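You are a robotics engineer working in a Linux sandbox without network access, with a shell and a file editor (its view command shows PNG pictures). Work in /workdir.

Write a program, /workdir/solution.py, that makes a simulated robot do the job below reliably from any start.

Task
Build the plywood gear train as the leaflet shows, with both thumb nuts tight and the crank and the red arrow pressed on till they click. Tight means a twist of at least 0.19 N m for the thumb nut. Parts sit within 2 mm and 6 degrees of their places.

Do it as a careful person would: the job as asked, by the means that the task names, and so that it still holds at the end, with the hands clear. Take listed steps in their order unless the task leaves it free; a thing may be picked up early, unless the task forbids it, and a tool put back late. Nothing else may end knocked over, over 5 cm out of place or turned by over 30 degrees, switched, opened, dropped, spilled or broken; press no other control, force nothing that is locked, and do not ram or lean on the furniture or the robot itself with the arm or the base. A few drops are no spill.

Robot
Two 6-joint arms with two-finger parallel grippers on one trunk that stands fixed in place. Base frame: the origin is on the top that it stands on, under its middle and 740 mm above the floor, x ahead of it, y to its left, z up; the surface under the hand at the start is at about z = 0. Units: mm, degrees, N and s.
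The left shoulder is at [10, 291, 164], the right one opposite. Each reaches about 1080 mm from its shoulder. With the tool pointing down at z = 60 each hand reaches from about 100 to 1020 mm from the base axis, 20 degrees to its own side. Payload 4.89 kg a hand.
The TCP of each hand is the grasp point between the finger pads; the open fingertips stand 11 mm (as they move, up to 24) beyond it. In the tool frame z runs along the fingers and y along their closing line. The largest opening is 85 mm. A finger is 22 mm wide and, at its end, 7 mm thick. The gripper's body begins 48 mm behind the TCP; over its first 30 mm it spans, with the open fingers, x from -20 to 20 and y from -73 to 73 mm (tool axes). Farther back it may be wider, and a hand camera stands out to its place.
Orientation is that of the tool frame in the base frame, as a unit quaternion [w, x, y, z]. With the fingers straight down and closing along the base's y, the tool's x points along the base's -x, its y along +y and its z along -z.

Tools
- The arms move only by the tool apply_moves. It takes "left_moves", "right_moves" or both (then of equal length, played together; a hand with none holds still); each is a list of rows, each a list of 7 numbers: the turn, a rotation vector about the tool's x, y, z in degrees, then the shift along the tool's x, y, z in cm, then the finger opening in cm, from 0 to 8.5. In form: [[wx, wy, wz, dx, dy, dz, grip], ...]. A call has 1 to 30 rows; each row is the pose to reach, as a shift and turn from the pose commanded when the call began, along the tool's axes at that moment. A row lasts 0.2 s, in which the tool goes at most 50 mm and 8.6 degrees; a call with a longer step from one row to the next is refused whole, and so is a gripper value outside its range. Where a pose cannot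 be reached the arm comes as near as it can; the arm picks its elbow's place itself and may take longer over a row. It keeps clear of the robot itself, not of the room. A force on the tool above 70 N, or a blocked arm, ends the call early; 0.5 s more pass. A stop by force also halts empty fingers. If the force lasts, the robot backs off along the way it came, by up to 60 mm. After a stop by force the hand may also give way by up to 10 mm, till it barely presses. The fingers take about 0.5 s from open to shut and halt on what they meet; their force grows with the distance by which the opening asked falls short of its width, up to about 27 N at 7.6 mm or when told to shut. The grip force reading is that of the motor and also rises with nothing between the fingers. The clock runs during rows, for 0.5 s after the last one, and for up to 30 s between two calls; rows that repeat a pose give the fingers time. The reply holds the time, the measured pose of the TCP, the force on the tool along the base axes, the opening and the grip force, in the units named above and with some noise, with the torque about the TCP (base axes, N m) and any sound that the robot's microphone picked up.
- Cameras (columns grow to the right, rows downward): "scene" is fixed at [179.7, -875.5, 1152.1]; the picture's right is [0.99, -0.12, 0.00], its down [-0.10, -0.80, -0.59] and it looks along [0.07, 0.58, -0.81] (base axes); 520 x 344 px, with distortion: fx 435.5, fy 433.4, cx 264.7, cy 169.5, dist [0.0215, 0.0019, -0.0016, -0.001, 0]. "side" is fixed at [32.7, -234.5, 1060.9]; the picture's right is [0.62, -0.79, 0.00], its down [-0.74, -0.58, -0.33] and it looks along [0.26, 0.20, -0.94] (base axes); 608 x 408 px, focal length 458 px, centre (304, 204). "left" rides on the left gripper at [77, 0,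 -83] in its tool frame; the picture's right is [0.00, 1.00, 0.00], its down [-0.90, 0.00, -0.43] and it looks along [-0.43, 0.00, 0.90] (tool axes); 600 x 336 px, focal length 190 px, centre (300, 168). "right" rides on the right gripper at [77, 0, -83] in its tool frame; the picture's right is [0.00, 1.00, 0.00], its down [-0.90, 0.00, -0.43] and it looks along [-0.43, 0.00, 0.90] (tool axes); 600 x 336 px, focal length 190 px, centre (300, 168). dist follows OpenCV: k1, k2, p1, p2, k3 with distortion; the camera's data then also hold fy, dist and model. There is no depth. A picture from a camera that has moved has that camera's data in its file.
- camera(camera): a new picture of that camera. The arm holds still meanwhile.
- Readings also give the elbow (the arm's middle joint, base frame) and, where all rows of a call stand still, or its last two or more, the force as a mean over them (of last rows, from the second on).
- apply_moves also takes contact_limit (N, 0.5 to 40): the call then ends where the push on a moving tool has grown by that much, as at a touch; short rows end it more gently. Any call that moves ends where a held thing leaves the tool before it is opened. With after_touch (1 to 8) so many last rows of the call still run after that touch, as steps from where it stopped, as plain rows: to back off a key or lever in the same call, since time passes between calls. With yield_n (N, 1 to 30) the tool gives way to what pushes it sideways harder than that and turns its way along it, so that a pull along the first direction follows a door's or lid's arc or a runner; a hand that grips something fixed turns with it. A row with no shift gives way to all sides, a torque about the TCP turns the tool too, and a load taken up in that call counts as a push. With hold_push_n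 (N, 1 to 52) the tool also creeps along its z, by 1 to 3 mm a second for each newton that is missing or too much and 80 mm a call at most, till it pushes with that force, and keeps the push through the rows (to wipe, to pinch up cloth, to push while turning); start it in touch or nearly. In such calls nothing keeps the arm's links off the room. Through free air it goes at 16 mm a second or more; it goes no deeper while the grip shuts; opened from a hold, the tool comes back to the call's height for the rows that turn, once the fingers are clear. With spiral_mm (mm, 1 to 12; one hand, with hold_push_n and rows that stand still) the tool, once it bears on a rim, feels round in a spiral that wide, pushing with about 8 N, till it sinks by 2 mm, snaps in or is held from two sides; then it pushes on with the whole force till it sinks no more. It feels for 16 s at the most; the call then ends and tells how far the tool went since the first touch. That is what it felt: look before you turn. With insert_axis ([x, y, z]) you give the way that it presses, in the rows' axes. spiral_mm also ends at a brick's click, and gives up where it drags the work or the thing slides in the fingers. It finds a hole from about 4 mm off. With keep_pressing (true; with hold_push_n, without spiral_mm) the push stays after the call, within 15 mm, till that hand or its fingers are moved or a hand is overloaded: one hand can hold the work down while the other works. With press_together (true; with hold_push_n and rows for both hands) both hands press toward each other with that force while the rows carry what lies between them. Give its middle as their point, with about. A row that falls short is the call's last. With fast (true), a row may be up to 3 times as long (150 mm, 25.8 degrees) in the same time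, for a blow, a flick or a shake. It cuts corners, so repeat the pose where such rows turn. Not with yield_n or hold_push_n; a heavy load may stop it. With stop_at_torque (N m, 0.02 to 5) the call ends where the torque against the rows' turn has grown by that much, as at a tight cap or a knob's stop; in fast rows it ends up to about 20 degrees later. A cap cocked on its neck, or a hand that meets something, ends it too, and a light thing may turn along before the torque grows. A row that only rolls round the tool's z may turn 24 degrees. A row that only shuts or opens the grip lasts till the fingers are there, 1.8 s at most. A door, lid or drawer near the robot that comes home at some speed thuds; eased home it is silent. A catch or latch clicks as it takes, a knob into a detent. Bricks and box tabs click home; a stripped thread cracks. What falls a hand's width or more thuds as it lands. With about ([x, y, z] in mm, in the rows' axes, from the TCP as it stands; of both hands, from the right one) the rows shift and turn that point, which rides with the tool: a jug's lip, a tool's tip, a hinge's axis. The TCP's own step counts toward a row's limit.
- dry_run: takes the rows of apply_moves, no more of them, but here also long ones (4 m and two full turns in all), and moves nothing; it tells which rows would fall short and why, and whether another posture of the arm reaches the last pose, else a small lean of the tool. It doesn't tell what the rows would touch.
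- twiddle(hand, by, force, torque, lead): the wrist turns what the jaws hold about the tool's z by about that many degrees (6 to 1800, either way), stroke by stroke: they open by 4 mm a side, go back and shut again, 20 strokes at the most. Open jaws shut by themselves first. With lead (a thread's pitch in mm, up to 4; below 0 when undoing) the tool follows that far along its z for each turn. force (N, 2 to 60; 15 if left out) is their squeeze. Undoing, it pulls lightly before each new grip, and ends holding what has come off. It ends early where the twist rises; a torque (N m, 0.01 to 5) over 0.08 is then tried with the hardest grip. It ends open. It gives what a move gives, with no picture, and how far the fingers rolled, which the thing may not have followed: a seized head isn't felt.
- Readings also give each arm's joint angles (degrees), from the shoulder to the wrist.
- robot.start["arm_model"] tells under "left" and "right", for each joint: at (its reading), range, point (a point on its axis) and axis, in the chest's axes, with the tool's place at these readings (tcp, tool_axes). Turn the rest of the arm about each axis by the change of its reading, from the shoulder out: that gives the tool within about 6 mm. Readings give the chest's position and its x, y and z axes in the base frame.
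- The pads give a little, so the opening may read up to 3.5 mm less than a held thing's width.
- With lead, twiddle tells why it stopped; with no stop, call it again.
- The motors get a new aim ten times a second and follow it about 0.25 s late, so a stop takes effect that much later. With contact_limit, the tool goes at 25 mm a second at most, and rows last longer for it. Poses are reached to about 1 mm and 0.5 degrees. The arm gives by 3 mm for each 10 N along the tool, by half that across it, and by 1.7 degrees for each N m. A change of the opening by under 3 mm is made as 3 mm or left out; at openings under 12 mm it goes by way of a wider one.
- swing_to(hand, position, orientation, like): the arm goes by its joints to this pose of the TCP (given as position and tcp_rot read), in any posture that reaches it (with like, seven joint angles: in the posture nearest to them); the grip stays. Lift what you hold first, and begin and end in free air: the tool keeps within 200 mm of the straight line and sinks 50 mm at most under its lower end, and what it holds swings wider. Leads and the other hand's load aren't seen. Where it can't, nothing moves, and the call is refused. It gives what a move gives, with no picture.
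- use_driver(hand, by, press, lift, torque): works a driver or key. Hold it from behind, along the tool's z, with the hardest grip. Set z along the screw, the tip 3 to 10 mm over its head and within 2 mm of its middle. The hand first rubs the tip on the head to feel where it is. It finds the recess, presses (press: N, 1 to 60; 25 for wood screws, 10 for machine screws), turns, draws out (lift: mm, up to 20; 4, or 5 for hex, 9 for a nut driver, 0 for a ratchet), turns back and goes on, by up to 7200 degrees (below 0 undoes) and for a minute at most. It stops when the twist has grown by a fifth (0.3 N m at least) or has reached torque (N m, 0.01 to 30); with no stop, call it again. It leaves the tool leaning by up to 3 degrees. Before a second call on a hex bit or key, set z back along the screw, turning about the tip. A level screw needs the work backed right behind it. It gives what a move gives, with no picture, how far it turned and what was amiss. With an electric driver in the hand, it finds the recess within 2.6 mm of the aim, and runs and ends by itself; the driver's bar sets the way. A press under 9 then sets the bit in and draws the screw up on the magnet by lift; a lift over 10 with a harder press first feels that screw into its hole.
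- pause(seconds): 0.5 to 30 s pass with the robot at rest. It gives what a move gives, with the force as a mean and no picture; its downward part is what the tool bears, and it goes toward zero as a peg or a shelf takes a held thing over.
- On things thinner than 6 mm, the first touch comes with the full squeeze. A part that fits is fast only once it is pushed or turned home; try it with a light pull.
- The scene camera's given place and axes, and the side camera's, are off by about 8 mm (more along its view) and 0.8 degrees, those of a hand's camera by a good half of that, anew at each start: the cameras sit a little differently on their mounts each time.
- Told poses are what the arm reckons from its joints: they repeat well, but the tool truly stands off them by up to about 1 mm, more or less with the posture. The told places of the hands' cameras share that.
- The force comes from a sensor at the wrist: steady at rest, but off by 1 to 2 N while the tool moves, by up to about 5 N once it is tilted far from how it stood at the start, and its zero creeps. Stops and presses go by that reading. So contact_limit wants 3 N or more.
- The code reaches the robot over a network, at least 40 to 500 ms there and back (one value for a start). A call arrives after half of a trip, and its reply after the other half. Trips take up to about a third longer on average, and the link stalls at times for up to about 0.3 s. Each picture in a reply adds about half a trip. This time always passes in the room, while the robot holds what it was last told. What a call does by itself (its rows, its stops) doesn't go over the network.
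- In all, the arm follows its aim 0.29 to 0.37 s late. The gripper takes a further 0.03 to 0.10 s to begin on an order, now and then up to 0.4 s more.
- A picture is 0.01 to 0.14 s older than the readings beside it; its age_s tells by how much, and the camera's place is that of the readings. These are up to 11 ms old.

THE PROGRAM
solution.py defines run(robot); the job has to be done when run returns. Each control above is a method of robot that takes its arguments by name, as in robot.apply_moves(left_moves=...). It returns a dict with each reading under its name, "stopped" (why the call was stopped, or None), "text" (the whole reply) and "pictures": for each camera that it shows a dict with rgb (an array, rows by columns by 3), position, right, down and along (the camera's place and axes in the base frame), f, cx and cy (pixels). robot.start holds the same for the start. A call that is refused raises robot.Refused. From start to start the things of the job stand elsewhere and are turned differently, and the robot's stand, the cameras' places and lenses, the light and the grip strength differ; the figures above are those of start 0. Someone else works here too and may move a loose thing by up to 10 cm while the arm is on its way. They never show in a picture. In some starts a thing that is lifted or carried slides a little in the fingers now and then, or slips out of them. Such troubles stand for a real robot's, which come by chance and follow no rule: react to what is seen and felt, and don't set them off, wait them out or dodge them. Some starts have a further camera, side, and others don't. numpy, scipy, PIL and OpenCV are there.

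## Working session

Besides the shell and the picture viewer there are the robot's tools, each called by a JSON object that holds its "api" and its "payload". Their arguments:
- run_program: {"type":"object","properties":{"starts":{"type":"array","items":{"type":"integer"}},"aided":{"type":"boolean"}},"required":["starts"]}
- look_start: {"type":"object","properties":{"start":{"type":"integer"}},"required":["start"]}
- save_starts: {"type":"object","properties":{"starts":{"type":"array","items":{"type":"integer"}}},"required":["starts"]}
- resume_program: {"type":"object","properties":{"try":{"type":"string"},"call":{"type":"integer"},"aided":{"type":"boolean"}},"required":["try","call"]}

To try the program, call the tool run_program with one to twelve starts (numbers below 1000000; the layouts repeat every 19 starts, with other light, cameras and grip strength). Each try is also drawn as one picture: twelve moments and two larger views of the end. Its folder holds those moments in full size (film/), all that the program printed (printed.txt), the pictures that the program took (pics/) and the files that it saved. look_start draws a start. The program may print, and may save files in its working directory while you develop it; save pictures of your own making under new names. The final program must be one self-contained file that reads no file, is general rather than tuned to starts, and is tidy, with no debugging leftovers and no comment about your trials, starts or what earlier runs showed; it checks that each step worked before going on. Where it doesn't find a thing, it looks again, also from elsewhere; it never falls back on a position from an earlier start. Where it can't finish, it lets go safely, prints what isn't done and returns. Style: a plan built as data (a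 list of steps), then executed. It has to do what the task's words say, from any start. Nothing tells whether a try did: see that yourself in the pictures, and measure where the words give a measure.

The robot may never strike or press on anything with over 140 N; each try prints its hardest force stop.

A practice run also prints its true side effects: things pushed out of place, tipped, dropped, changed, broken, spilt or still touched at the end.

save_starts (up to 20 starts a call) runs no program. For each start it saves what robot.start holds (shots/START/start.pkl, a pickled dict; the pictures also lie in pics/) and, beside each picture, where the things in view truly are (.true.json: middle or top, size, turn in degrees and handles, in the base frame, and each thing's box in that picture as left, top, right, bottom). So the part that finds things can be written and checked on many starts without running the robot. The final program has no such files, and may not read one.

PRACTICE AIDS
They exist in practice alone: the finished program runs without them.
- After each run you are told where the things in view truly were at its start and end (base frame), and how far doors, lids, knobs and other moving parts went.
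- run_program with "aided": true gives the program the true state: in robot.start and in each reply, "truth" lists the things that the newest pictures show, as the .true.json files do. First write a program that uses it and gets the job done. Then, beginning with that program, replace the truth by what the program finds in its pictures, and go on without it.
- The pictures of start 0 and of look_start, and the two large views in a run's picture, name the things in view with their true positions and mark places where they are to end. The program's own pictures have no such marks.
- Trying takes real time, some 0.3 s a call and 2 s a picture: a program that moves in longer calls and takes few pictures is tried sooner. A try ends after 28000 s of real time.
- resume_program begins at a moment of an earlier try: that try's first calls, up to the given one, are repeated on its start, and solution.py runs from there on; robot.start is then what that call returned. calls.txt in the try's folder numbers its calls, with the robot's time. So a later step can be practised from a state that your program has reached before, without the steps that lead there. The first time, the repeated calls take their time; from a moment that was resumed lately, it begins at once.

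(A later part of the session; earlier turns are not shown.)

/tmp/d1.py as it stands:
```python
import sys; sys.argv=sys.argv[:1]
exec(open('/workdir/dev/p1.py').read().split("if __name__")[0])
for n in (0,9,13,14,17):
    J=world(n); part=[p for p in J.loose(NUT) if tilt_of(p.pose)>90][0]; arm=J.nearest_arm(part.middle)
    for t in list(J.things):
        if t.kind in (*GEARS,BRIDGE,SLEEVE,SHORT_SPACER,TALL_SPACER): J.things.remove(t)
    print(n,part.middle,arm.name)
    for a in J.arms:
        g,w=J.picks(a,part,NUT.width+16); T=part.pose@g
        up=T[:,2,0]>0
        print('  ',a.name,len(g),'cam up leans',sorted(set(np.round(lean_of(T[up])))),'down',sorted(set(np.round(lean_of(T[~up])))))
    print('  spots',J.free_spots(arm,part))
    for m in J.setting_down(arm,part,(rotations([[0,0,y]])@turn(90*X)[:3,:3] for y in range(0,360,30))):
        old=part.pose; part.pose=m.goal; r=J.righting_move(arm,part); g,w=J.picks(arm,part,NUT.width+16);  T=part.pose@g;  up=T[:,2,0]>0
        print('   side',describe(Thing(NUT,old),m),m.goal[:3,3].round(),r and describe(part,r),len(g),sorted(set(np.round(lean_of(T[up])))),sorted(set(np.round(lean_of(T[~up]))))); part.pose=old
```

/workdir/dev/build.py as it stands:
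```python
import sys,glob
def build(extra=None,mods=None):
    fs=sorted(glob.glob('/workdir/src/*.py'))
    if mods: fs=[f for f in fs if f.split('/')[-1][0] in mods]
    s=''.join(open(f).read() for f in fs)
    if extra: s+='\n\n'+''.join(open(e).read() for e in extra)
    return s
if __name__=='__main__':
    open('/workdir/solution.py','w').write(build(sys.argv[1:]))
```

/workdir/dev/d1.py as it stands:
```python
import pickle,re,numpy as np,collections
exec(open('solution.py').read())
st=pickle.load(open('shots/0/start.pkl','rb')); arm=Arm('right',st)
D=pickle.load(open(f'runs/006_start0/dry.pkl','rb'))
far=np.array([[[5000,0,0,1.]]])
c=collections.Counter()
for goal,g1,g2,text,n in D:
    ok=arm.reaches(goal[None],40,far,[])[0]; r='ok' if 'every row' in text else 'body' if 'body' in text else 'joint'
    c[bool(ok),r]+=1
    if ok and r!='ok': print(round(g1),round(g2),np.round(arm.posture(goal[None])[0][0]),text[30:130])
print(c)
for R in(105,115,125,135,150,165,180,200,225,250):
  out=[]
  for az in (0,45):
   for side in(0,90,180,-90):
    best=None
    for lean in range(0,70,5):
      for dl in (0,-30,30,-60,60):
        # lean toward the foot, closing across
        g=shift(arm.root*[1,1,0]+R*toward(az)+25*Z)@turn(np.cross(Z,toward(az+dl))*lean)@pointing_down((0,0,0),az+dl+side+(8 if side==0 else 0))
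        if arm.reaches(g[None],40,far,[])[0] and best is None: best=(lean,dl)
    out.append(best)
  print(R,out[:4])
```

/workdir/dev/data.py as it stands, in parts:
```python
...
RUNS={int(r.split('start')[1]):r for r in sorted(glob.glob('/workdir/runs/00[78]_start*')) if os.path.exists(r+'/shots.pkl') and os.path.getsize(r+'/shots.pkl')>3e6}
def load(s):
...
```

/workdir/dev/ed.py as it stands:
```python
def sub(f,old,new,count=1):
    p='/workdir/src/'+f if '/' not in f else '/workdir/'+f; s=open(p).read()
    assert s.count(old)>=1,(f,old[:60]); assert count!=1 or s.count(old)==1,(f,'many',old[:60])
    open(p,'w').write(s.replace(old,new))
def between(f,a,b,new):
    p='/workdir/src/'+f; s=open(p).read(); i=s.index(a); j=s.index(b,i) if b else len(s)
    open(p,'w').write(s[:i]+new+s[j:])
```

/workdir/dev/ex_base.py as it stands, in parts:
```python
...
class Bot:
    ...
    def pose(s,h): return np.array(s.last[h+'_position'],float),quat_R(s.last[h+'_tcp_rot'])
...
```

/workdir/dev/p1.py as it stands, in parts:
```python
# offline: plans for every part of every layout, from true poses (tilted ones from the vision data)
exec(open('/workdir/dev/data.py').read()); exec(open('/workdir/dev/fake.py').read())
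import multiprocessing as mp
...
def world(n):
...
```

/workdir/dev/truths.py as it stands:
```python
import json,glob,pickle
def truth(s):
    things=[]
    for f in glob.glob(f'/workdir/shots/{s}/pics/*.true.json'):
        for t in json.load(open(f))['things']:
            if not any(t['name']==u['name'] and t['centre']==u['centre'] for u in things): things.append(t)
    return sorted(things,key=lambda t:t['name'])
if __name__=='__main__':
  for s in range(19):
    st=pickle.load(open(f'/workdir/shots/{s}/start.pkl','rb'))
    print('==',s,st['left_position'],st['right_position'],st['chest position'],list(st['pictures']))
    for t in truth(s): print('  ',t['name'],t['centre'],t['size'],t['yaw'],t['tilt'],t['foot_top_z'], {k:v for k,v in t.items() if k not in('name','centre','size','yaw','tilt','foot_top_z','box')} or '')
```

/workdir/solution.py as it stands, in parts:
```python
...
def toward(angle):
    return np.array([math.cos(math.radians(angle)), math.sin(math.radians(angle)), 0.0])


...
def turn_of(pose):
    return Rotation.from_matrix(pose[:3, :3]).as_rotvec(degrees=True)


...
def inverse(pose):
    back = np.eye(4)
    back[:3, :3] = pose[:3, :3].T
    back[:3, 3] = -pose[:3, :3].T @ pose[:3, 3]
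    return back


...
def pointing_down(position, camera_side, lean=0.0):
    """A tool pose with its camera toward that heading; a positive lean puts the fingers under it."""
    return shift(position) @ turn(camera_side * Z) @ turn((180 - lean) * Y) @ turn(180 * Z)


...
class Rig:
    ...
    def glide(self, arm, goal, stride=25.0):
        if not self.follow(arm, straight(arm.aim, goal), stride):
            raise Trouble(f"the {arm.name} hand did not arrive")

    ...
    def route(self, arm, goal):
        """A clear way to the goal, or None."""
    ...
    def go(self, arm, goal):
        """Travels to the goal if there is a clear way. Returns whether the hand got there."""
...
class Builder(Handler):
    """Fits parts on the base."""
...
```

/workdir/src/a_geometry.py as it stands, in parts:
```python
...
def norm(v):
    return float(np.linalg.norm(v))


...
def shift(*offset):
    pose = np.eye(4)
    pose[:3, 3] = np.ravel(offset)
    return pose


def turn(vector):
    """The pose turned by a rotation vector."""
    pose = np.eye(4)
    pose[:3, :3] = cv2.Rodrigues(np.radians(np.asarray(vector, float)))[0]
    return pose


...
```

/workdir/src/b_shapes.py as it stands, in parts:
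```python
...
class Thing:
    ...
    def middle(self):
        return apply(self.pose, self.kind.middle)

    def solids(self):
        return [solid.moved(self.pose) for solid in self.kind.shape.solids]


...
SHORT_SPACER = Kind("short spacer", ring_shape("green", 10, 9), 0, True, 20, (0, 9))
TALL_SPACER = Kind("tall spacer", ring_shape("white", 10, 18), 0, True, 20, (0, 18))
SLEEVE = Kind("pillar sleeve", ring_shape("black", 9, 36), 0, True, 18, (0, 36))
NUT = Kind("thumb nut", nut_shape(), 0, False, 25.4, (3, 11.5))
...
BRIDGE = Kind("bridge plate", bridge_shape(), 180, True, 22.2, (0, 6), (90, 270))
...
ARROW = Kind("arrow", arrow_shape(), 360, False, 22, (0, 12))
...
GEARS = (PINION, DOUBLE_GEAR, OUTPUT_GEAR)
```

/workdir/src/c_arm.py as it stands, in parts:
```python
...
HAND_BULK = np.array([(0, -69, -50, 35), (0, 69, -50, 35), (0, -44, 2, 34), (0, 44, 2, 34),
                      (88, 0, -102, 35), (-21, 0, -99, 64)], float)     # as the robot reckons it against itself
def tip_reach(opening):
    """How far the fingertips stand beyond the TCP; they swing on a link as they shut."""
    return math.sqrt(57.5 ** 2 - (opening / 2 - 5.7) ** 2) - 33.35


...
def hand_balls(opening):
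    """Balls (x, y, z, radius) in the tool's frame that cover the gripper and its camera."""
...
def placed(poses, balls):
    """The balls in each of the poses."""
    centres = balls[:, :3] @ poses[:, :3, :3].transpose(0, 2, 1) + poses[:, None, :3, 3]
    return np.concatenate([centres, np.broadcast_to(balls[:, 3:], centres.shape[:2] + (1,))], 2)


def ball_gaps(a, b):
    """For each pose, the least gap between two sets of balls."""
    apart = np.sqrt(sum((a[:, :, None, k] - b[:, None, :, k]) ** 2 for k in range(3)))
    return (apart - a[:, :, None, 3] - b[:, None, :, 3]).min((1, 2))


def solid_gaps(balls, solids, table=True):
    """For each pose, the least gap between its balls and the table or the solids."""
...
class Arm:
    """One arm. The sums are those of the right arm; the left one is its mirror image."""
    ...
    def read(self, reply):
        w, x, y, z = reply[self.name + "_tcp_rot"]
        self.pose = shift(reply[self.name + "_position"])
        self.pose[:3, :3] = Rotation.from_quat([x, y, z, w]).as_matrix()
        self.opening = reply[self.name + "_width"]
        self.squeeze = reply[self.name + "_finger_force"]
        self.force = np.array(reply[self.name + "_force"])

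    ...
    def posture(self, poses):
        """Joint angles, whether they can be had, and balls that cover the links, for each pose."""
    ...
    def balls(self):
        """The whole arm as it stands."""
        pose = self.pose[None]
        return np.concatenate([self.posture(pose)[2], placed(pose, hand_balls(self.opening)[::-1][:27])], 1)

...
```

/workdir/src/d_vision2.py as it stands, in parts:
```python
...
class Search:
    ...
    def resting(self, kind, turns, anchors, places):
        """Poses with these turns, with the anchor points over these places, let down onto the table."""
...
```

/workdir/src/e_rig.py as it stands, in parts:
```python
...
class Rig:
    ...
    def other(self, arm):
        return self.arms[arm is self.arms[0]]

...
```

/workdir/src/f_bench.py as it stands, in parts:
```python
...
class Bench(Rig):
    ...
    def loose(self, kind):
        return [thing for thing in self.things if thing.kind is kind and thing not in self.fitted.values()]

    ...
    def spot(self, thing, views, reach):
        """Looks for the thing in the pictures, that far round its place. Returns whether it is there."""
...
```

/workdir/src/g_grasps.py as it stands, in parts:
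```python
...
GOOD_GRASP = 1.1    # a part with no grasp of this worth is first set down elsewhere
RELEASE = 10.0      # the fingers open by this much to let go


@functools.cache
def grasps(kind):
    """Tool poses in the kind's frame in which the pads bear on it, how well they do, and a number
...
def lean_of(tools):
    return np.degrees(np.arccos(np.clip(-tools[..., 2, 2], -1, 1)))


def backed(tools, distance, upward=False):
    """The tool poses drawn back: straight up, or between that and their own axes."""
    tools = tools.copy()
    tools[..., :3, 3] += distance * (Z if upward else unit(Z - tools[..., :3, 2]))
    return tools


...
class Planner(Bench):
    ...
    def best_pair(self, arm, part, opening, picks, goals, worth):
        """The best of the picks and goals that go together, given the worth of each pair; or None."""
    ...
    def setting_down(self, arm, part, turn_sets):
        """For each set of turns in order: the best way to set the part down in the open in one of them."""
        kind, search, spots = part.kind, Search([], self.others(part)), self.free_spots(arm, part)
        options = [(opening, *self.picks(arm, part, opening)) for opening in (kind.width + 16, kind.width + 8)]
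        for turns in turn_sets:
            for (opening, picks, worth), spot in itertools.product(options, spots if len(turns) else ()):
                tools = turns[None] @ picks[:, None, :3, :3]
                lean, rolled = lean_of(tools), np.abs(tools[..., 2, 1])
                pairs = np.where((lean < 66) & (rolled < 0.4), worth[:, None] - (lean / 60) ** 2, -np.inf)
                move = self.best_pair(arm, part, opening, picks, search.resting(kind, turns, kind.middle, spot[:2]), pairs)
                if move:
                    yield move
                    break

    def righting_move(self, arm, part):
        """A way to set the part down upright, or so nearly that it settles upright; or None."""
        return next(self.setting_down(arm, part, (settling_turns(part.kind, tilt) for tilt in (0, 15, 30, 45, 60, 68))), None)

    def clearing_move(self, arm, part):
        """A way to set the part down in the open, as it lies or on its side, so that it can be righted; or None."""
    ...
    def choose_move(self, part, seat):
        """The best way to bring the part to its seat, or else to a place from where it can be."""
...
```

```bash
cd /workdir && export OMP_NUM_THREADS=1 OPENBLAS_NUM_THREADS=1 && cat > /tmp/e1.py <<'EOF'
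import sys; sys.path.insert(0,'/workdir/dev')
from ed import *
between('g_grasps.py','    def clearing_move(','    def choose_move(','''    def clearing_move(self, arm, part):
        """A way to set the part down in the open, as it lies or on its side, so that it can be righted; or None."""
        lying = part.pose
        stances = [lying[None], turn(90 * X) @ part.kind.twins][:1 + (not part.kind.period)]
        turns = ((turn(yaw * Z) @ stance)[:, :3, :3] for stance in stances for yaw in range(0, 360, 30))
        for move in self.setting_down(arm, part, turns):
            part.pose = move.goal
            helps = self.righting_move(arm, part)
            part.pose = lying
            if helps:
                return move
        return None

''')
EOF
python /tmp/e1.py && time python dev/p1.py 0 9 13 14 17; sed -i 's/rotations(\[\[0,0,y\]\])@turn(90\*X)\[:3,:3\]/(turn(y*Z)@turn(90*X)@NUT.twins)[:,:3,:3]/' /tmp/d1.py;  python /tmp/d1.py 2>&1 | sed 's/np.float64//g' | tr -d '()'
```

```text
bridge plate 1916; double gear 2230; output gear 37200; drive pinion 100992; thumb nut 41424; crank 13924; pillar sleeve 123384; arrow 17288; short spacer 41424; tall spacer 41424; 
0: output g l l20/20 w1.60; thumb nu r l20/20 w1.42; thumb nu STUCK R191 t180; arrow via(r l60/60 w-0.65 t60) r l0/0 w1.47; 11s
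9: output g l l32/20 w1.68; thumb nu r l20/20 w1.42; thumb nu STUCK R255 t180; 10s
13: thumb nu STUCK R288 t180; 8s
14: output g l l30/30 w1.72; thumb nu STUCK R220 t180; arrow r l20/20 w1.67; 11s
17: short spacer MISSING; double g l l23/10 w1.61; thumb nu STUCK R187 t180; arrow via(r l30/30 w0.92 t0) r l0/0 w1.47; 9s
0 [ 240. -482.    6.] right
   left 0 cam up leans [] down []
   right 79 cam up leans [20.0, 30.0, 40.0, 50.0, 60.0] down [20.0, 30.0, 40.0]
  spots [array[ 320., -270.,   16.], array[ 365., -195.,    0.], array[ 290., -315.,   16.], array[ 395., -255.,   16.], array[ 230., -435.,    0.]]
9 [ 198. -206.    6.] right
   left 19 cam up leans [40.0, 50.0] down [30.0, 40.0]
   right 167 cam up leans [10.0, 20.0, 30.0, 40.0, 50.0] down [10.0, 20.0, 30.0, 40.0]
  spots [array[ 290., -195.,   16.], array[ 470., -255.,    0.], array[ 470., -315.,    0.], array[ 440., -360.,    0.], array[ 260., -150.,   16.]]
13 [ 183. -160.    6.] right
   left 102 cam up leans [10.0, 20.0, 30.0, 40.0, 50.0, 60.0] down [10.0, 20.0, 30.0, 40.0]
   right 363 cam up leans [0.0, 10.0, 20.0, 30.0, 40.0, 50.0, 60.0] down [10.0, 20.0, 30.0, 40.0]
  spots [array[ 380., -255.,    0.], array[ 350., -300.,    0.], array[ 380., -195.,    0.], array[ 425., -225.,    0.], array[ 410., -300.,    0.]]
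14 [ 190. -242.    6.] right
   left 0 cam up leans [] down []
   right 184 cam up leans [10.0, 20.0, 30.0, 40.0, 50.0, 60.0] down [10.0, 20.0, 30.0, 40.0]
  spots [array[ 350., -255.,    0.], array[ 320., -210.,    0.], array[ 365., -315.,    0.], array[ 290., -255.,    0.], array[ 380., -210.,    0.]]
17 [ 230. -343.    6.] right
   left 0 cam up leans [] down []
   right 61 cam up leans [20.0, 30.0, 40.0, 50.0] down [20.0, 30.0, 40.0]
  spots [array[ 320., -225.,   16.], array[ 290., -270.,   16.], array[ 215., -255.,    0.], array[ 215., -195.,    0.], array[ 380., -210.,   16.]]
real	0m33.902s
user	0m53.986s
sys	0m1.011s
```

```bash
cd /workdir && export OMP_NUM_THREADS=1 OPENBLAS_NUM_THREADS=1 && cat > /tmp/e1.py <<'EOF'
import sys; sys.path.insert(0,'/workdir/dev')
from ed import *
sub('g_grasps.py','''            for (opening, picks, worth), spot in itertools.product(options, spots if len(turns) else ()):
''','''            for drop, (opening, picks, worth), spot in itertools.product(DROPS, options, spots if len(turns) else ()):
''')
sub('g_grasps.py','''                move = self.best_pair(arm, part, opening, picks, search.resting(kind, turns, kind.middle, spot[:2]), pairs)
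''','''                goals = shift(drop * Z) @ search.resting(kind, turns, kind.middle, spot[:2])
                move = self.best_pair(arm, part, opening, picks, goals, pairs)
''')
sub('g_grasps.py','''RELEASE = 10.0      # the fingers open by this much to let go
''','''RELEASE = 10.0      # the fingers open by this much to let go
DROPS = (0.0, 3.0)  # how far above the table a part may be let go
''')
EOF
python /tmp/e1.py && time python dev/p1.py 0 9 13 14 17;  python /tmp/d1.py 2>&1 | sed 's/np.float64//g' | tr -d '()' | grep -v spots | head -60; python -c "
exec(open('dev/data.py').read()); print({s:s%19 for s in RUNS})"
```

```text
bridge plate 1916; double gear 2230; output gear 37200; drive pinion 100992; thumb nut 41424; crank 13924; arrow 17288; pillar sleeve 123384; short spacer 41424; tall spacer 41424; 
0: output g l l20/20 w1.60; thumb nu r l20/20 w1.42; thumb nu via(r l60/30 w0.26 t90) via(r l30/46 w1.16 t15) r l0/0 w1.98; arrow via(r l60/60 w-0.65 t60) r l0/0 w1.47; 19s
9: output g l l32/20 w1.68; thumb nu r l20/20 w1.42; thumb nu via(r l50/40 w0.07 t90) via(r l40/35 w1.35 t15) r l0/0 w1.98; 16s
13: thumb nu via(r l60/30 w0.26 t90) via(r l40/36 w1.20 t15) r l0/0 w1.98; 13s
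14: output g l l30/30 w1.72; thumb nu via(r l60/30 w0.26 t90) via(r l40/36 w1.20 t15) r l0/0 w1.98; arrow r l20/20 w1.67; 20s
17: short spacer MISSING; double g l l23/10 w1.61; thumb nu via(r l50/40 w-0.08 t90) via(r l20/65 w0.54 t45) r l0/0 w1.98; arrow via(r l30/30 w0.92 t0) r l0/0 w1.47; 15s
0 [ 240. -482.    6.] right
   left 0 cam up leans [] down []
   right 79 cam up leans [20.0, 30.0, 40.0, 50.0, 60.0] down [20.0, 30.0, 40.0]
   side r l60/30 w0.26 [ 320. -264.   31.] r l30/46 w1.16 154 [0.0, 10.0, 15.0, 18.0, 20.0, 25.0, 30.0, 33.0, 40.0, 42.0, 52.0] [10.0, 18.0, 20.0, 25.0, 30.0, 33.0, 40.0, 42.0, 52.0]
   side r l60/30 w0.26 [ 317. -265.   31.] r l50/26 w1.19 155 [0.0, 10.0, 15.0, 18.0, 20.0, 25.0, 30.0, 33.0, 40.0, 42.0, 50.0, 52.0, 60.0, 61.0] [10.0, 18.0, 20.0, 25.0, 30.0, 33.0, 40.0, 42.0]
   side r l60/30 w0.26 [ 360. -192.   15.] r l33/45 w0.87 138 [0.0, 10.0, 15.0, 18.0, 20.0, 25.0, 30.0, 33.0, 40.0, 42.0] [10.0, 18.0, 20.0, 25.0, 30.0, 33.0, 42.0]
   side r l60/30 w0.26 [ 359. -195.   15.] r l30/46 w0.99 119 [0.0, 10.0, 15.0, 18.0, 20.0, 25.0, 30.0, 33.0, 42.0] [10.0, 18.0, 20.0, 25.0, 30.0, 33.0, 42.0]
   side r l60/30 w0.26 [ 320. -276.   31.] r l40/36 w1.20 154 [0.0, 10.0, 15.0, 18.0, 20.0, 25.0, 30.0, 33.0, 40.0, 42.0, 52.0] [10.0, 18.0, 20.0, 25.0, 30.0, 33.0, 40.0, 42.0, 52.0]
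   side r l60/30 w0.26 [ 323. -275.   31.] r l30/46 w1.16 156 [0.0, 10.0, 15.0, 18.0, 20.0, 25.0, 30.0, 33.0, 40.0, 42.0, 50.0, 52.0, 60.0, 61.0] [10.0, 18.0, 20.0, 25.0, 30.0, 33.0, 40.0, 42.0]
   side r l60/30 w0.26 [ 325. -273.   31.] r l20/41 w1.44 142 [0.0, 10.0, 15.0, 18.0, 20.0, 25.0, 30.0, 33.0, 40.0, 42.0, 50.0, 52.0, 61.0] [10.0, 18.0, 20.0, 25.0, 30.0, 33.0, 40.0, 42.0, 50.0, 52.0]
   side r l60/30 w0.26 [ 236. -435.   15.] r l25/65 w0.68 59 [20.0, 25.0, 30.0, 33.0, 40.0, 42.0, 52.0] [20.0, 25.0, 30.0, 33.0, 40.0, 42.0]
   side r l60/30 w0.26 [ 325. -267.   31.] r l18/65 w0.80 126 [0.0, 10.0, 15.0, 18.0, 20.0, 25.0, 30.0, 33.0, 40.0, 42.0, 50.0, 52.0, 61.0] [10.0, 18.0, 20.0, 25.0, 30.0, 33.0, 40.0, 42.0, 50.0, 52.0]
   side r l60/30 w0.26 [ 323. -265.   31.] r l18/65 w0.80 159 [0.0, 10.0, 15.0, 18.0, 20.0, 25.0, 30.0, 33.0, 40.0, 42.0, 50.0, 52.0, 60.0, 61.0, 71.0] [10.0, 18.0, 20.0, 25.0, 30.0, 33.0, 40.0, 42.0, 50.0, 52.0]
9 [ 198. -206.    6.] right
   left 19 cam up leans [40.0, 50.0] down [30.0, 40.0]
   right 167 cam up leans [10.0, 20.0, 30.0, 40.0, 50.0] down [10.0, 20.0, 30.0, 40.0]
   side r l50/40 w0.07 [ 470. -249.   16.] r l40/35 w1.35 156 [0.0, 10.0, 15.0, 18.0, 20.0, 25.0, 30.0, 33.0, 40.0, 42.0] [10.0, 18.0, 20.0, 25.0, 30.0, 33.0, 40.0, 42.0]
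   side r l50/40 w0.07 [ 287. -190.   32.] r l40/35 w1.35 160 [0.0, 10.0, 15.0, 18.0, 20.0, 25.0, 30.0, 33.0, 40.0, 42.0, 50.0, 52.0] [10.0, 18.0, 20.0, 25.0, 30.0, 33.0, 40.0, 42.0, 52.0]
   side r l50/40 w0.07 [ 465. -252.   16.] r l20/55 w1.07 137 [0.0, 10.0, 15.0, 18.0, 20.0, 25.0, 30.0, 33.0, 40.0, 42.0, 52.0] [10.0, 18.0, 20.0, 25.0, 30.0, 33.0, 40.0, 42.0]
   side r l50/40 w0.07 [ 464. -255.   16.] r l25/56 w0.90 86 [0.0, 10.0, 15.0, 18.0, 20.0, 25.0] [10.0, 18.0, 20.0, 25.0, 30.0, 33.0, 40.0, 42.0]
   side r l50/40 w0.07 [ 470. -261.   16.] r l40/35 w1.35 155 [0.0, 10.0, 15.0, 18.0, 20.0, 25.0, 30.0, 33.0, 40.0, 42.0] [10.0, 18.0, 20.0, 25.0, 30.0, 33.0, 40.0, 42.0]
   side r l50/40 w0.07 [ 293. -200.   32.] r l40/35 w1.35 158 [0.0, 10.0, 15.0, 18.0, 20.0, 25.0, 30.0, 33.0, 40.0, 42.0, 50.0, 52.0] [10.0, 18.0, 20.0, 25.0, 30.0, 33.0, 40.0, 42.0, 52.0]
   side r l50/40 w0.07 [ 295. -198.   32.] r l30/45 w1.31 158 [0.0, 10.0, 15.0, 18.0, 20.0, 25.0, 30.0, 33.0, 40.0, 42.0, 50.0, 52.0, 60.0, 61.0] [10.0, 18.0, 20.0, 25.0, 30.0, 33.0, 40.0, 42.0, 50.0, 52.0]
   side r l50/40 w0.07 [ 296. -195.   32.] r l25/56 w0.90 128 [0.0, 10.0, 15.0, 18.0, 20.0, 25.0, 30.0, 33.0, 40.0, 42.0, 50.0, 52.0, 60.0, 61.0] [10.0, 18.0, 20.0, 25.0, 30.0, 33.0, 40.0, 42.0, 52.0]
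   side r l50/40 w0.07 [ 293. -190.   32.] r l25/56 w0.90 144 [0.0, 10.0, 15.0, 18.0, 20.0, 25.0, 30.0, 33.0, 40.0, 42.0, 50.0, 52.0, 60.0, 61.0, 71.0] [10.0, 18.0, 20.0, 25.0, 30.0, 33.0, 40.0, 42.0, 50.0, 52.0]
13 [ 183. -160.    6.] right
   left 102 cam up leans [10.0, 20.0, 30.0, 40.0, 50.0, 60.0] down [10.0, 20.0, 30.0, 40.0]
   right 363 cam up leans [0.0, 10.0, 20.0, 30.0, 40.0, 50.0, 60.0] down [10.0, 20.0, 30.0, 40.0]
   side r l60/30 w0.26 [ 380. -249.   15.] r l40/36 w1.20 179 [0.0, 10.0, 15.0, 18.0, 20.0, 25.0, 30.0, 33.0, 40.0, 42.0, 52.0] [10.0, 18.0, 20.0, 25.0, 30.0, 33.0, 40.0, 42.0, 52.0]
   side r l60/30 w0.26 [ 377. -250.   15.] r l50/26 w1.19 201 [0.0, 10.0, 15.0, 18.0, 20.0, 25.0, 30.0, 33.0, 40.0, 42.0, 50.0, 52.0, 60.0, 61.0] [10.0, 18.0, 20.0, 25.0, 30.0, 33.0, 40.0, 42.0, 50.0, 52.0]
   side r l60/30 w0.26 [ 375. -252.   15.] r l40/36 w1.20 158 [0.0, 10.0, 15.0, 18.0, 20.0, 25.0, 30.0, 33.0, 40.0, 42.0, 52.0] [10.0, 18.0, 20.0, 25.0, 30.0, 33.0, 40.0]
   side r l60/30 w0.26 [ 374. -195.   15.] r l30/46 w1.16 134 [0.0, 10.0, 15.0, 18.0, 20.0, 25.0, 30.0, 33.0, 42.0] [10.0, 18.0, 20.0, 25.0, 30.0, 33.0, 42.0]
   side r l60/30 w0.26 [ 422. -230.   15.] r l40/36 w1.20 164 [0.0, 10.0, 15.0, 18.0, 20.0, 25.0, 30.0, 33.0, 40.0, 42.0, 52.0] [10.0, 18.0, 20.0, 25.0, 30.0, 33.0, 40.0, 42.0, 52.0]
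   side r l60/30 w0.26 [ 380. -261.   15.] r l40/36 w1.20 177 [0.0, 10.0, 15.0, 18.0, 20.0, 25.0, 30.0, 33.0, 40.0, 42.0, 52.0] [10.0, 18.0, 20.0, 25.0, 30.0, 33.0, 40.0, 42.0, 52.0]
   side r l60/30 w0.26 [ 383. -260.   15.] r l30/46 w1.16 201 [0.0, 10.0, 15.0, 18.0, 20.0, 25.0, 30.0, 33.0, 40.0, 42.0, 50.0, 52.0, 60.0, 61.0] [10.0, 18.0, 20.0, 25.0, 30.0, 33.0, 40.0, 42.0, 50.0, 52.0]
   side r l60/30 w0.26 [ 385. -258.   15.] r l40/36 w1.20 158 [0.0, 10.0, 15.0, 18.0, 20.0, 25.0, 30.0, 33.0, 40.0, 42.0, 52.0] [10.0, 18.0, 20.0, 25.0, 30.0, 33.0, 40.0]
   side r l60/30 w0.26 [ 386. -195.   15.] r l30/46 w1.16 134 [0.0, 10.0, 15.0, 18.0, 20.0, 25.0, 30.0, 33.0, 42.0] [10.0, 18.0, 20.0, 25.0, 30.0, 33.0, 42.0]
   side r l60/30 w0.26 [ 385. -252.   15.] r l25/40 w1.60 122 [0.0, 10.0, 15.0, 18.0, 20.0, 25.0, 30.0, 33.0, 40.0, 42.0, 52.0] [10.0, 18.0, 20.0, 25.0, 30.0, 33.0, 40.0]
   side r l60/30 w0.26 [ 383. -250.   15.] r l33/45 w0.87 177 [0.0, 10.0, 15.0, 18.0, 20.0, 25.0, 30.0, 33.0, 40.0, 42.0, 50.0, 52.0, 60.0, 61.0] [10.0, 18.0, 20.0, 25.0, 30.0, 33.0, 40.0, 42.0, 50.0, 52.0]
14 [ 190. -242.    6.] right
   left 0 cam up leans [] down []
   right 184 cam up leans [10.0, 20.0, 30.0, 40.0, 50.0, 60.0] down [10.0, 20.0, 30.0, 40.0]
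   side r l60/30 w0.26 [ 365. -309.   15.] r l50/26 w1.19 173 [0.0, 10.0, 15.0, 18.0, 20.0, 25.0, 30.0, 33.0, 40.0, 42.0, 50.0, 52.0, 60.0, 61.0] [10.0, 18.0, 20.0, 25.0, 30.0, 33.0, 40.0, 42.0, 50.0, 52.0]
   side r l60/30 w0.26 [ 347. -250.   15.] r l50/26 w1.19 187 [0.0, 10.0, 15.0, 18.0, 20.0, 25.0, 30.0, 33.0, 40.0, 42.0, 50.0, 52.0, 60.0, 61.0] [10.0, 18.0, 20.0, 25.0, 30.0, 33.0, 40.0, 42.0, 50.0, 52.0]
   side r l60/30 w0.26 [ 345. -252.   15.] r l50/26 w1.19 167 [0.0, 10.0, 15.0, 18.0, 20.0, 25.0, 30.0, 33.0, 40.0, 42.0, 50.0, 52.0, 60.0, 61.0] [10.0, 18.0, 20.0, 25.0, 30.0, 33.0, 40.0, 42.0, 50.0]
   side r l60/30 w0.26 [ 350. -261.   15.] r l40/36 w1.20 162 [0.0, 10.0, 15.0, 18.0, 20.0, 25.0, 30.0, 33.0, 40.0, 42.0, 52.0] [10.0, 18.0, 20.0, 25.0, 30.0, 33.0, 40.0, 42.0, 52.0]
   side r l60/30 w0.26 [ 353. -260.   15.] r l30/46 w1.16 187 [0.0, 10.0, 15.0, 18.0, 20.0, 25.0, 30.0, 33.0, 40.0, 42.0, 50.0, 52.0, 60.0, 61.0] [10.0, 18.0, 20.0, 25.0, 30.0, 33.0, 40.0, 42.0, 50.0, 52.0]
   side r l60/30 w0.26 [ 355. -258.   15.] r l40/36 w1.20 169 [0.0, 10.0, 15.0, 18.0, 20.0, 25.0, 30.0, 33.0, 40.0, 42.0, 50.0, 52.0, 60.0, 61.0] [10.0, 18.0, 20.0, 25.0, 30.0, 33.0, 40.0, 42.0, 50.0]
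   side r l60/30 w0.26 [ 326. -210.   15.] r l25/41 w1.37 130 [0.0, 10.0, 15.0, 18.0, 20.0, 25.0, 30.0, 33.0, 40.0, 42.0, 50.0, 52.0] [10.0, 18.0, 20.0, 25.0, 30.0, 33.0, 42.0, 52.0]
   side r l60/30 w0.26 [ 355. -252.   15.] r l18/50 w1.44 126 [0.0, 10.0, 15.0, 18.0, 20.0, 25.0, 30.0, 33.0, 40.0, 42.0, 50.0, 52.0] [10.0, 18.0, 20.0, 25.0, 30.0, 33.0, 40.0, 42.0, 50.0]
   side r l60/30 w0.26 [ 353. -250.   15.] r l33/45 w0.87 143 [0.0, 10.0, 15.0, 18.0, 20.0, 25.0, 30.0, 33.0, 40.0, 42.0, 50.0, 52.0] [10.0, 18.0, 20.0, 25.0, 30.0, 33.0, 40.0, 42.0]
17 [ 230. -343.    6.] right
   left 0 cam up leans [] down []
   right 61 cam up leans [20.0, 30.0, 40.0, 50.0] down [20.0, 30.0, 40.0]
   side r l50/40 w-0.08 [ 215. -249.   16.] r l20/65 w0.54 46 [10.0, 15.0, 18.0, 20.0, 25.0, 30.0, 33.0, 40.0, 42.0, 50.0, 52.0] [10.0, 18.0, 20.0, 25.0, 30.0, 33.0, 40.0, 42.0, 50.0, 52.0]
   side r l50/40 w0.07 [ 212. -250.   16.] r l25/56 w0.55 narrow 18 [18.0, 20.0, 30.0, 33.0, 40.0] [18.0, 20.0, 25.0, 30.0, 33.0, 40.0]
   side r l50/40 w0.07 [ 315. -222.   32.] r l40/35 w1.35 157 [0.0, 10.0, 15.0, 18.0, 20.0, 25.0, 30.0, 33.0, 40.0, 42.0, 50.0, 52.0, 61.0] [10.0, 18.0, 20.0, 25.0, 30.0, 33.0, 40.0, 42.0, 50.0, 52.0]
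   side r l50/40 w0.07 [ 320. -231.   32.] r l30/45 w1.31 133 [0.0, 10.0, 15.0, 18.0, 20.0, 25.0, 30.0, 33.0, 40.0, 42.0, 52.0] [10.0, 18.0, 20.0, 25.0, 30.0, 33.0, 40.0, 42.0]
   side r l50/40 w0.07 [ 323. -230.   32.] r l30/45 w1.31 162 [0.0, 10.0, 15.0, 18.0, 20.0, 25.0, 30.0, 33.0, 40.0, 42.0, 50.0, 52.0, 60.0, 61.0] [10.0, 18.0, 20.0, 25.0, 30.0, 33.0, 40.0, 42.0]
   side r l50/40 w0.07 [ 325. -228.   32.] r l30/45 w1.31 156 [0.0, 10.0, 15.0, 18.0, 20.0, 25.0, 30.0, 33.0, 40.0, 42.0, 50.0, 52.0, 61.0] [10.0, 18.0, 20.0, 25.0, 30.0, 33.0, 40.0, 42.0, 50.0, 52.0]
{23: 4, 19: 0, 20: 1, 22: 3, 24: 5, 25: 6, 26: 7, 28: 9, 30: 11, 31: 12, 34: 15}
real	0m52.053s
user	1m27.566s
sys	0m1.200s
```

```bash
cd /workdir && export OMP_NUM_THREADS=1 OPENBLAS_NUM_THREADS=1 && cat > /tmp/d2.py <<'EOF'
import sys; sys.argv=sys.argv[:1]
exec(open('/workdir/dev/p1.py').read().split("if __name__")[0])
J=world(7); part=J.loose(ARROW)[0]
for t in list(J.things):
    if t.kind in (*GEARS,BRIDGE,SLEEVE,SHORT_SPACER,TALL_SPACER,NUT): J.things.remove(t)
print([(t.kind.name,t.middle.round()) for t in J.things]); print([a.root for a in J.arms],part.pose[:3,3])
g,w,gr=grasps(ARROW); T=part.pose@g
tips=T[:,2,3]+T[:,2,2]*tip_reach(22)-np.abs(T[:,2,:2])@(11,18)
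k=np.flatnonzero((lean_of(T)<72)&(tips>1.4)); rank=np.arange(len(k))-np.searchsorted(gr[k],gr[k]); k=k[np.isin(rank,(0,1,3,7))]; T=T[k]; print(len(T))
S=J.solids(part)
for a in J.arms:
    for back in (0,30,90):
        P=backed(T,back); _,poss,links=a.posture(P); hand=placed(P,HAND_BULK)
        c=dict(poss=poss,self=ball_gaps(hand,links[:,:15])>a.caution,wr=ball_gaps(links[:,26:],links[:,:13])>30,other=ball_gaps(np.concatenate([links[:,9:],hand],1),J.other(a).balls())>20,lk=solid_gaps(links[:,15:],S)>15,hand=solid_gaps(placed(P,hand_balls(38)),S)>1.4)
        al=np.all(list(c.values()),0)
        print(a.name,back,{n:int(v.sum()) for n,v in c.items()},al.sum(),'but one',{n:int(np.all([u for m,u in c.items() if m!=n],0).sum()) for n in c})
        if back==0:
            ok=np.all([u for m,u in c.items() if m not in('self','other')],0); gp=np.minimum(ball_gaps(hand,links[:,:15]),ball_gaps(np.concatenate([links[:,9:],hand],1),J.other(a).balls()))
            for i in np.flatnonzero(ok)[np.argsort(-gp[ok])][:6]: print('     gap %.1f lean %.0f z'%(gp[i],lean_of(T[i])),T[i,:3,2].round(2),'x',T[i,:3,0].round(2))
EOF
python /tmp/d2.py
```

```text
[('leaflet', array([561., -45., 131.])), ('bridge board', array([ 270., -305.,   14.])), ('base', array([292.,   3.,  37.])), ('gear board', array([270., 290.,   8.])), ('arrow', array([ 148., -348.,    6.])), ('crank', array([ 234., -320.,   27.]))]
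[array([ 60. , 420. , 164.2]), array([  60. , -420. ,  164.2])] [ 151.5812497  -358.40070433    0.        ]
764
left 0 {'poss': 456, 'self': 764, 'wr': 764, 'other': 0, 'lk': 334, 'hand': 36} 0 but one {'poss': 0, 'self': 0, 'wr': 0, 'other': 31, 'lk': 0, 'hand': 0}
     gap -37.1 lean 40 z [-0.58  0.28 -0.77] x [ 0.69 -0.34 -0.64]
     gap -37.2 lean 40 z [-0.58  0.28 -0.77] x [ 0.69 -0.34 -0.64]
     gap -37.2 lean 40 z [-0.58  0.28 -0.77] x [ 0.69 -0.34 -0.64]
     gap -43.7 lean 50 z [-0.75  0.15 -0.64] x [-0.63  0.12  0.77]
     gap -44.0 lean 50 z [-0.75  0.15 -0.64] x [-0.63  0.12  0.77]
     gap -44.4 lean 50 z [-0.75  0.15 -0.64] x [-0.63  0.12  0.77]
left 30 {'poss': 444, 'self': 764, 'wr': 764, 'other': 0, 'lk': 360, 'hand': 171} 0 but one {'poss': 0, 'self': 0, 'wr': 0, 'other': 91, 'lk': 0, 'hand': 0}
left 90 {'poss': 406, 'self': 764, 'wr': 764, 'other': 0, 'lk': 498, 'hand': 282} 0 but one {'poss': 0, 'self': 0, 'wr': 0, 'other': 108, 'lk': 0, 'hand': 0}
right 0 {'poss': 106, 'self': 4, 'wr': 230, 'other': 764, 'lk': 174, 'hand': 36} 0 but one {'poss': 0, 'self': 20, 'wr': 0, 'other': 0, 'lk': 0, 'hand': 4}
     gap 2.2 lean 40 z [-0.42 -0.49 -0.77] x [ 0.5   0.58 -0.64]
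     gap 2.2 lean 40 z [-0.42 -0.49 -0.77] x [-0.5  -0.58  0.64]
     gap -3.2 lean 50 z [-0.76 -0.05 -0.64] x [-0.64 -0.04  0.77]
     gap -16.6 lean 50 z [-0.75  0.15 -0.64] x [-0.63  0.12  0.77]
     gap -17.3 lean 50 z [-0.75  0.15 -0.64] x [-0.63  0.12  0.77]
     gap -18.1 lean 50 z [-0.75  0.15 -0.64] x [-0.63  0.12  0.77]
right 30 {'poss': 164, 'self': 44, 'wr': 290, 'other': 764, 'lk': 290, 'hand': 171} 25 but one {'poss': 25, 'self': 111, 'wr': 25, 'other': 25, 'lk': 25, 'hand': 42}
right 90 {'poss': 264, 'self': 120, 'wr': 652, 'other': 764, 'lk': 550, 'hand': 282} 97 but one {'poss': 114, 'self': 202, 'wr': 97, 'other': 97, 'lk': 97, 'hand': 97}
```

```bash
cd /workdir && ls dev; grep -l dry_run dev/* | head; grep -h -m3 -i "body" runs/00*/printed.txt runs/0*/log.txt 2>/dev/null | cut -c1-400 | head -8
```

```text
build.py
c1.py
c2.py
c3.py
c4.py
c5.py
c6.py
c7.py
c8.py
c9.py
colours.pkl
crops.py
d1.py
data.py
ed.py
ex_base.py
f1.py
fake.py
k1.py
k2.py
leaf.py
log.sh
m1.py
m2.py
m3.py
m4.py
mk.py
mounts.pkl
p1.py
poses.pkl
q1.py
q10.py
q2.py
q3.py
q4.py
q5.py
q6.py
q7.py
q8.py
q9.py
r1.py
rv.py
shape0.py
spy.py
t1.py
t2.py
truths.py
up.py
x_torque.py
dev/t1.py
{'stopped': None, 'text': "right hand would fall short: row 2 (row 2: the arm would meet the robot's body; short by 303.0 mm and 0.0 degrees; no clear posture reaches the last pose from here)", 'right hand would fall short': "row 2 (row 2: the arm would meet the robot's body; short by 303.0 mm and 0.0 degrees; no clear posture reaches the last pose from here)", 'truth': [{'name': 'gear train base'
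  #207 440s  l11  p[233.1 360.2 215.7] F[-0.4  0.4 -1. ] T[-0.1  -0.04  0.02] w23.9 left hand out of reach, approached as far as the arm can: row 10 (row 10: the arm would meet the robot's body; short by 11.0 mm and 0.0 degrees)
  #208 442s  l5  p[232.3 355.7 214.2] F[-0.4  0.8 -1.3] T[-0.15 -0.04  0.02] w23.9 left hand out of reach, approached as far as the arm can: row 1 (row 1: the arm would meet the robot's body; short by 25.0 mm and 7.0 degrees)
  #203 365s  l11  p[229.2 377.1 299.1] F[0.2 0.4 0.6] T[-0.05  0.01  0.02] w23.9 left hand out of reach, approached as far as the arm can: row 9 (row 9: the arm would meet the robot's body; short by 45.0 mm and 0.0 degrees)
  #219 385s  l11  p[229.8 379.  301.2] F[0.3 0.3 0.5] T[-0.05  0.04  0.01] w23.9 left hand out of reach, approached as far as the arm can: row 8 (row 8: the arm would meet the robot's body; short by 6.0 mm and 1.0 degrees)
  #72 136s  r5  p[ 235.9 -349.5  193.1] F[ 0.2 -1.  -0.9] T[0.16 0.06 0.01] w85.2 right hand out of reach, approached as far as the arm can: row 4 (row 4: the arm would meet the robot's body; short by 23.0 mm and 3.0 degrees)
  #75 128s  r10  p[ 213.9 -305.4  200.2] F[-0.3  0.  -0.5] T[ 0.01 -0.03 -0.02] w85.1 right hand out of reach, approached as far as the arm can: row 1 (row 1: the arm would meet the robot's body; short by 35.0 mm and 6.0 degrees)
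```

```bash
cd /workdir && export OMP_NUM_THREADS=1 OPENBLAS_NUM_THREADS=1 && cat > /tmp/x_dry.py <<'EOF'

def run(robot):
    import pickle,re
    b=Builder(robot); arm=b.arms[1]; rng=np.random.default_rng(1); out=[]
    b.glide(arm,shift(0,0,max(0,300-arm.pose[2,3]))@arm.pose,44); b.go(arm,arm.home)
    while len(out)<260:
        R=rng.uniform(95,170); a=rng.uniform(-30,60); p=arm.root*(1,1,0)+R*toward(a)+rng.uniform(15,35)*Z
        d=a+rng.uniform(-50,50); L=rng.uniform(15,60)
        T=pointing_down(p,d,L) if rng.random()<.5 else pointing_down(p,d+180,-L)
        if T[:2,2]@toward(a)[:2]>0: T=pointing_down(p,d,-L) if rng.random()<.5 else pointing_down(p,d+180,L)
        P=np.array([backed(T,160),backed(T,90),T]); _,poss,links=arm.posture(P); hand=placed(P,HAND_BULK); g=ball_gaps(hand,links[:,:15]); w=ball_gaps(links[:,26:],links[:,:13])
        if not poss.all() or not -25<g[2]<12 or g[:2].min()<12 or w[:2].min()<30: continue
        way=b.route(arm,P[0])
        if way is None: continue
        rows=list(way[np.linspace(0,len(way)-1,20).round().astype(int)[1:]])+[P[1],T]
        rows=[[*map(float,turn_of(s)),*map(float,s[:3,3]/10),3.8] for s in inverse(arm.aim)@np.array(rows)]
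        try: t=robot.dry_run(right_moves=rows)['text']
        except robot.Refused as e: t='REF '+str(e)
        out.append((T,g[2],w[2],t.split('\ntruth')[0]))
    pickle.dump(out,open('dry.pkl','wb'))
    print(out[0][1:])
EOF
python - <<'EOF'
import sys; sys.path.insert(0,'/workdir/dev')
from build import build
open('/workdir/solution.py','w').write(build()+open('/tmp/x_dry.py').read())
EOF
```

```text
(no output)
```

{"api": "run_program", "payload": {"starts": [26], "aided": true}}

```text
start 26: the program ran to its end; ended at 61 s after 262 calls; force stops 0; side effects: none; picture: runs/016_start26/film.png
truly, at the start (base frame, mm): gear train base middle [292.0, 3.0, 37.0], turned -84.0 degrees; drive pinion middle [187.0, 475.0, 34.0], turned -76.0 degrees; double gear middle [305.0, 341.0, 24.0], turned 14.0 degrees; double gear middle [172.0, -63.0, 8.0], turned 125.0 degrees; output gear middle [160.0, 363.0, 35.0], turned 28.0 degrees; short spacer middle [129.0, 297.0, 5.0], turned -76.0 degrees; tall spacer middle [243.0, 339.0, 25.0], turned 49.0 degrees; pillar sleeve middle [149.0, -298.0, 18.0], turned -29.0 degrees; pillar sleeve middle [288.0, -276.0, 34.0], turned 45.0 degrees; bridge plate middle [332.0, -305.0, 28.0], turned -90.0 degrees; thumb nut middle [391.0, -186.0, 6.0], turned 52.0 degrees; thumb nut middle [239.0, -430.0, 22.0], turned -173.0 degrees; crank middle [234.0, -320.0, 27.0], turned 179.0 degrees; arrow middle [149.0, -348.0, 6.0], turned -161.0 degrees; gear train leaflet middle [561.0, -44.0, 133.0], turned -90.0 degrees; bridge parts board middle [270.0, -305.0, 13.0], turned -90.0 degrees
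truly, at the end (base frame, mm): gear train base middle [292.0, 3.0, 37.0], turned -84.0 degrees; drive pinion middle [187.0, 475.0, 34.0], turned -76.0 degrees; double gear middle [305.0, 341.0, 24.0], turned 14.0 degrees; double gear middle [172.0, -63.0, 8.0], turned 125.0 degrees; output gear middle [160.0, 363.0, 35.0], turned 28.0 degrees; short spacer middle [129.0, 297.0, 5.0], turned -76.0 degrees; tall spacer middle [243.0, 339.0, 25.0], turned 49.0 degrees; pillar sleeve middle [149.0, -298.0, 18.0], turned -29.0 degrees; pillar sleeve middle [288.0, -276.0, 34.0], turned 45.0 degrees; bridge plate middle [332.0, -305.0, 28.0], turned -90.0 degrees; thumb nut middle [391.0, -186.0, 6.0], turned 52.0 degrees; thumb nut middle [239.0, -430.0, 22.0], turned -173.0 degrees; crank middle [234.0, -320.0, 27.0], turned 179.0 degrees; arrow middle [149.0, -348.0, 6.0], turned -161.0 degrees; gear train leaflet middle [561.0, -44.0, 133.0], turned -90.0 degrees; bridge parts board middle [270.0, -305.0, 13.0], turned -90.0 degrees
(np.float64(0.7497372631876829), np.float64(66.75447291497926), 'every row is in reach')
```

```bash
cd /workdir && cat > /tmp/d3.py <<'EOF'
exec(open('/workdir/dev/data.py').read())
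import re
D=pickle.load(open('runs/016_start26/dry.pkl','rb')); st=pickle.load(open('shots/7/start.pkl','rb')); arm=Arm('right',st)
rows=[]
for T,g,w,t in D:
    _,_,links=arm.posture(T[None]); hand=placed(T[None],HAND_BULK)[0]; L=links[0,:15]
    G=np.linalg.norm(hand[:,None,:3]-L[None,:,:3],axis=2)-hand[:,None,3]-L[None,:,3]; i,j=np.unravel_index(G.argmin(),G.shape)
    m=re.search(r'short: rows? ([\d, to-]+).*short by ([\d.]+)',t)
    rows.append((g,w,i,j,lean_of(T),'ok' if 'every row' in t else (m.group(1).strip()+':'+m.group(2) if m else t[:60])))
for key in sorted(set((r[2],r[3]) for r in rows)):
    print(key,' '.join('%.0f%s'%(r[0],'' if r[5]=='ok' else '['+r[5]+']') for r in sorted(rows) if r[2:4]==key))
print(set(re.sub(r'[\d.]+','N',t) for *_,t in D))
EOF
python /tmp/d3.py | sed 's/np.int64//g' | cut -c1-1200
```

```text
((2), (0)) -23[21:39.0] -23[21:52.0] -22[21:39.0] -22[21:53.0] -21[21:37.0] -21[21:51.0] -21[21:61.0] -21[21:63.0] -20[21:53.0] -20[21:37.0] -19[21:47.0] -18[21:39.0] -18[21:52.0] -18[21:46.0] -16[21:49.0] -16[21:51.0] -15[21:20.0] -15[21:53.0] -15[21:31.0] -15[21:51.0] -14[21:30.0] -14[21:42.0] -13[21:25.0] -12[21:42.0] -12[21:44.0] -11[21:17.0] -11[21:27.0] -9[21:51.0] -9 -9 -9 -8[21:31.0] -8[21:25.0] -8 -7 -7[21:35.0] -7[21:16.0] -7 -6[21:21.0] -6[21:8.0] -4 -4[21:25.0] -4 -4 -3 -2 -2[21:16.0] -2 -2[21:16.0] -2 -1[21:27.0] -1 -0 -0[21:28.0] -0 0 0 0[21:13.0] 1 1 1 1 1 3 3[21:16.0] 3 3 4 4 4 4 4 4 4 5 6 6 6 7 7 7 8 9 9 9 10 10 10 11 11 11 11 11 12 12 12
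((3), (0)) -23[21:38.0] -23[21:48.0] -22[21:53.0] -21[21:42.0] -18[21:58.0] -18[21:52.0] -18[21:52.0] -18[21:48.0] -17[21:28.0] -17[21:35.0] -16[21:14.0] -15[21:51.0] -15[21:56.0] -15[21:27.0] -14[18, 19, 20, 21:4.0] -14[21:37.0] -13[19, 21:3.0] -12[21:34.0] -12[21:48.0] -12[21:31.0] -12 -11[19, 21:2.0] -11[21:37.0] -10[21:10.0] -10[21:28.0] -10[21:17.0] -9[21:31.0] -9[21:35.0] -9 -8[21:44.0] -8[21:38.0] -7[18, 21:2.0] -7[18:3.0] -7[21:24.0] -7 -7[21:38.0] -7[21:32.0] -6[21:18.0] -6[17, 21:3.0] -6[18, 21:3.0] -5 -5[21:25.0] -5 -4 -4[21:16.0] -4 -4[21:17.0] -3 -3[21:14.0] -3[21:38.0] -3[21:24.0] -2 -2[21:8.0] -2 -2 -1 -1 -1[18:3.0] -1 -0 -0[21:23.0] -0[21:13.0] 0 1[21:7.0] 1 1 1 2[21:13.0] 2 3 3 3 4 4 4 4 4[17:3.0] 4 5[18, 19, 20, 21:2.0] 5 5 6 6 6 7 7 7[19:2.0] 8 8 9 9 9 10 10 10 10[17, 18, 19, 20, 21:2.0] 10 11 11 12 12 12
((4), (4)) -24[21:32.0] -21[21:14.0] -12 -10 -9[21:42.0] -8[21:30.0] -8 -7 -5[21:28.0] -4 -4 -3 -3 -1 -1 -1 -0 5 8 9 10 11 11 11
((4), (5)) -25[21:55.0] -24[21:35.0] -24[21:44.0] -22[21:48.0] -19[21:32.0] -15[21:38.0] -15[21:31.0] -13[21:38.0] -12[21:42.0] -11[21:32.0] -9 -9[21:14.0] -8 -7[21:8.0] -6[21:25.0] -6[21:17.0] -6[21:10.0] -5[21:6.0] -5[21:17.0] -3 -1[21:4.0] 1 2 5 6 8 9 10 10 11
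((4), (6)) -10[21:37.0]
((5), (5)) -6[17, 21:3.0] -4[21:21.0] 6 6[18:4.0] 9 9[17, 18, 19, 20, 21:3.0] 12
{"right hand would fall short: row N, N (row N: the arm would meet the robot's body; short by N mm and N degrees; no clear posture reaches the last pose from here; it does with the tool turned by [-N, N, N] degrees about the base axes)", 'every row is in reach', "right hand would fall short: row N (row N: the arm would meet the robot's body; short by N mm and N degrees; no clear posture reaches the last pose from here; it does with the tool turned by [-N, N, -N] degrees about the base axes)", "right hand would fall short: row N (row N: the arm would meet the robot's body; short by N mm and N degrees; no clear posture reaches the last pose from here)", "right hand would fall short: row N, N, N, N (row N: the arm would meet the robot's body; short by N mm and N degrees; another posture of the arm reaches the last pose)", "right hand would fall short: row N (row N: the arm would meet the robot's body; short by N mm and N degrees; no clear posture reaches the last pose from here; it does with the tool turned by [N, -N, N] degrees about the base axes)", "right hand would fall short: row N (row N: the arm would meet the robot's body; short by N mm and N degrees; no clear posture reaches 
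```

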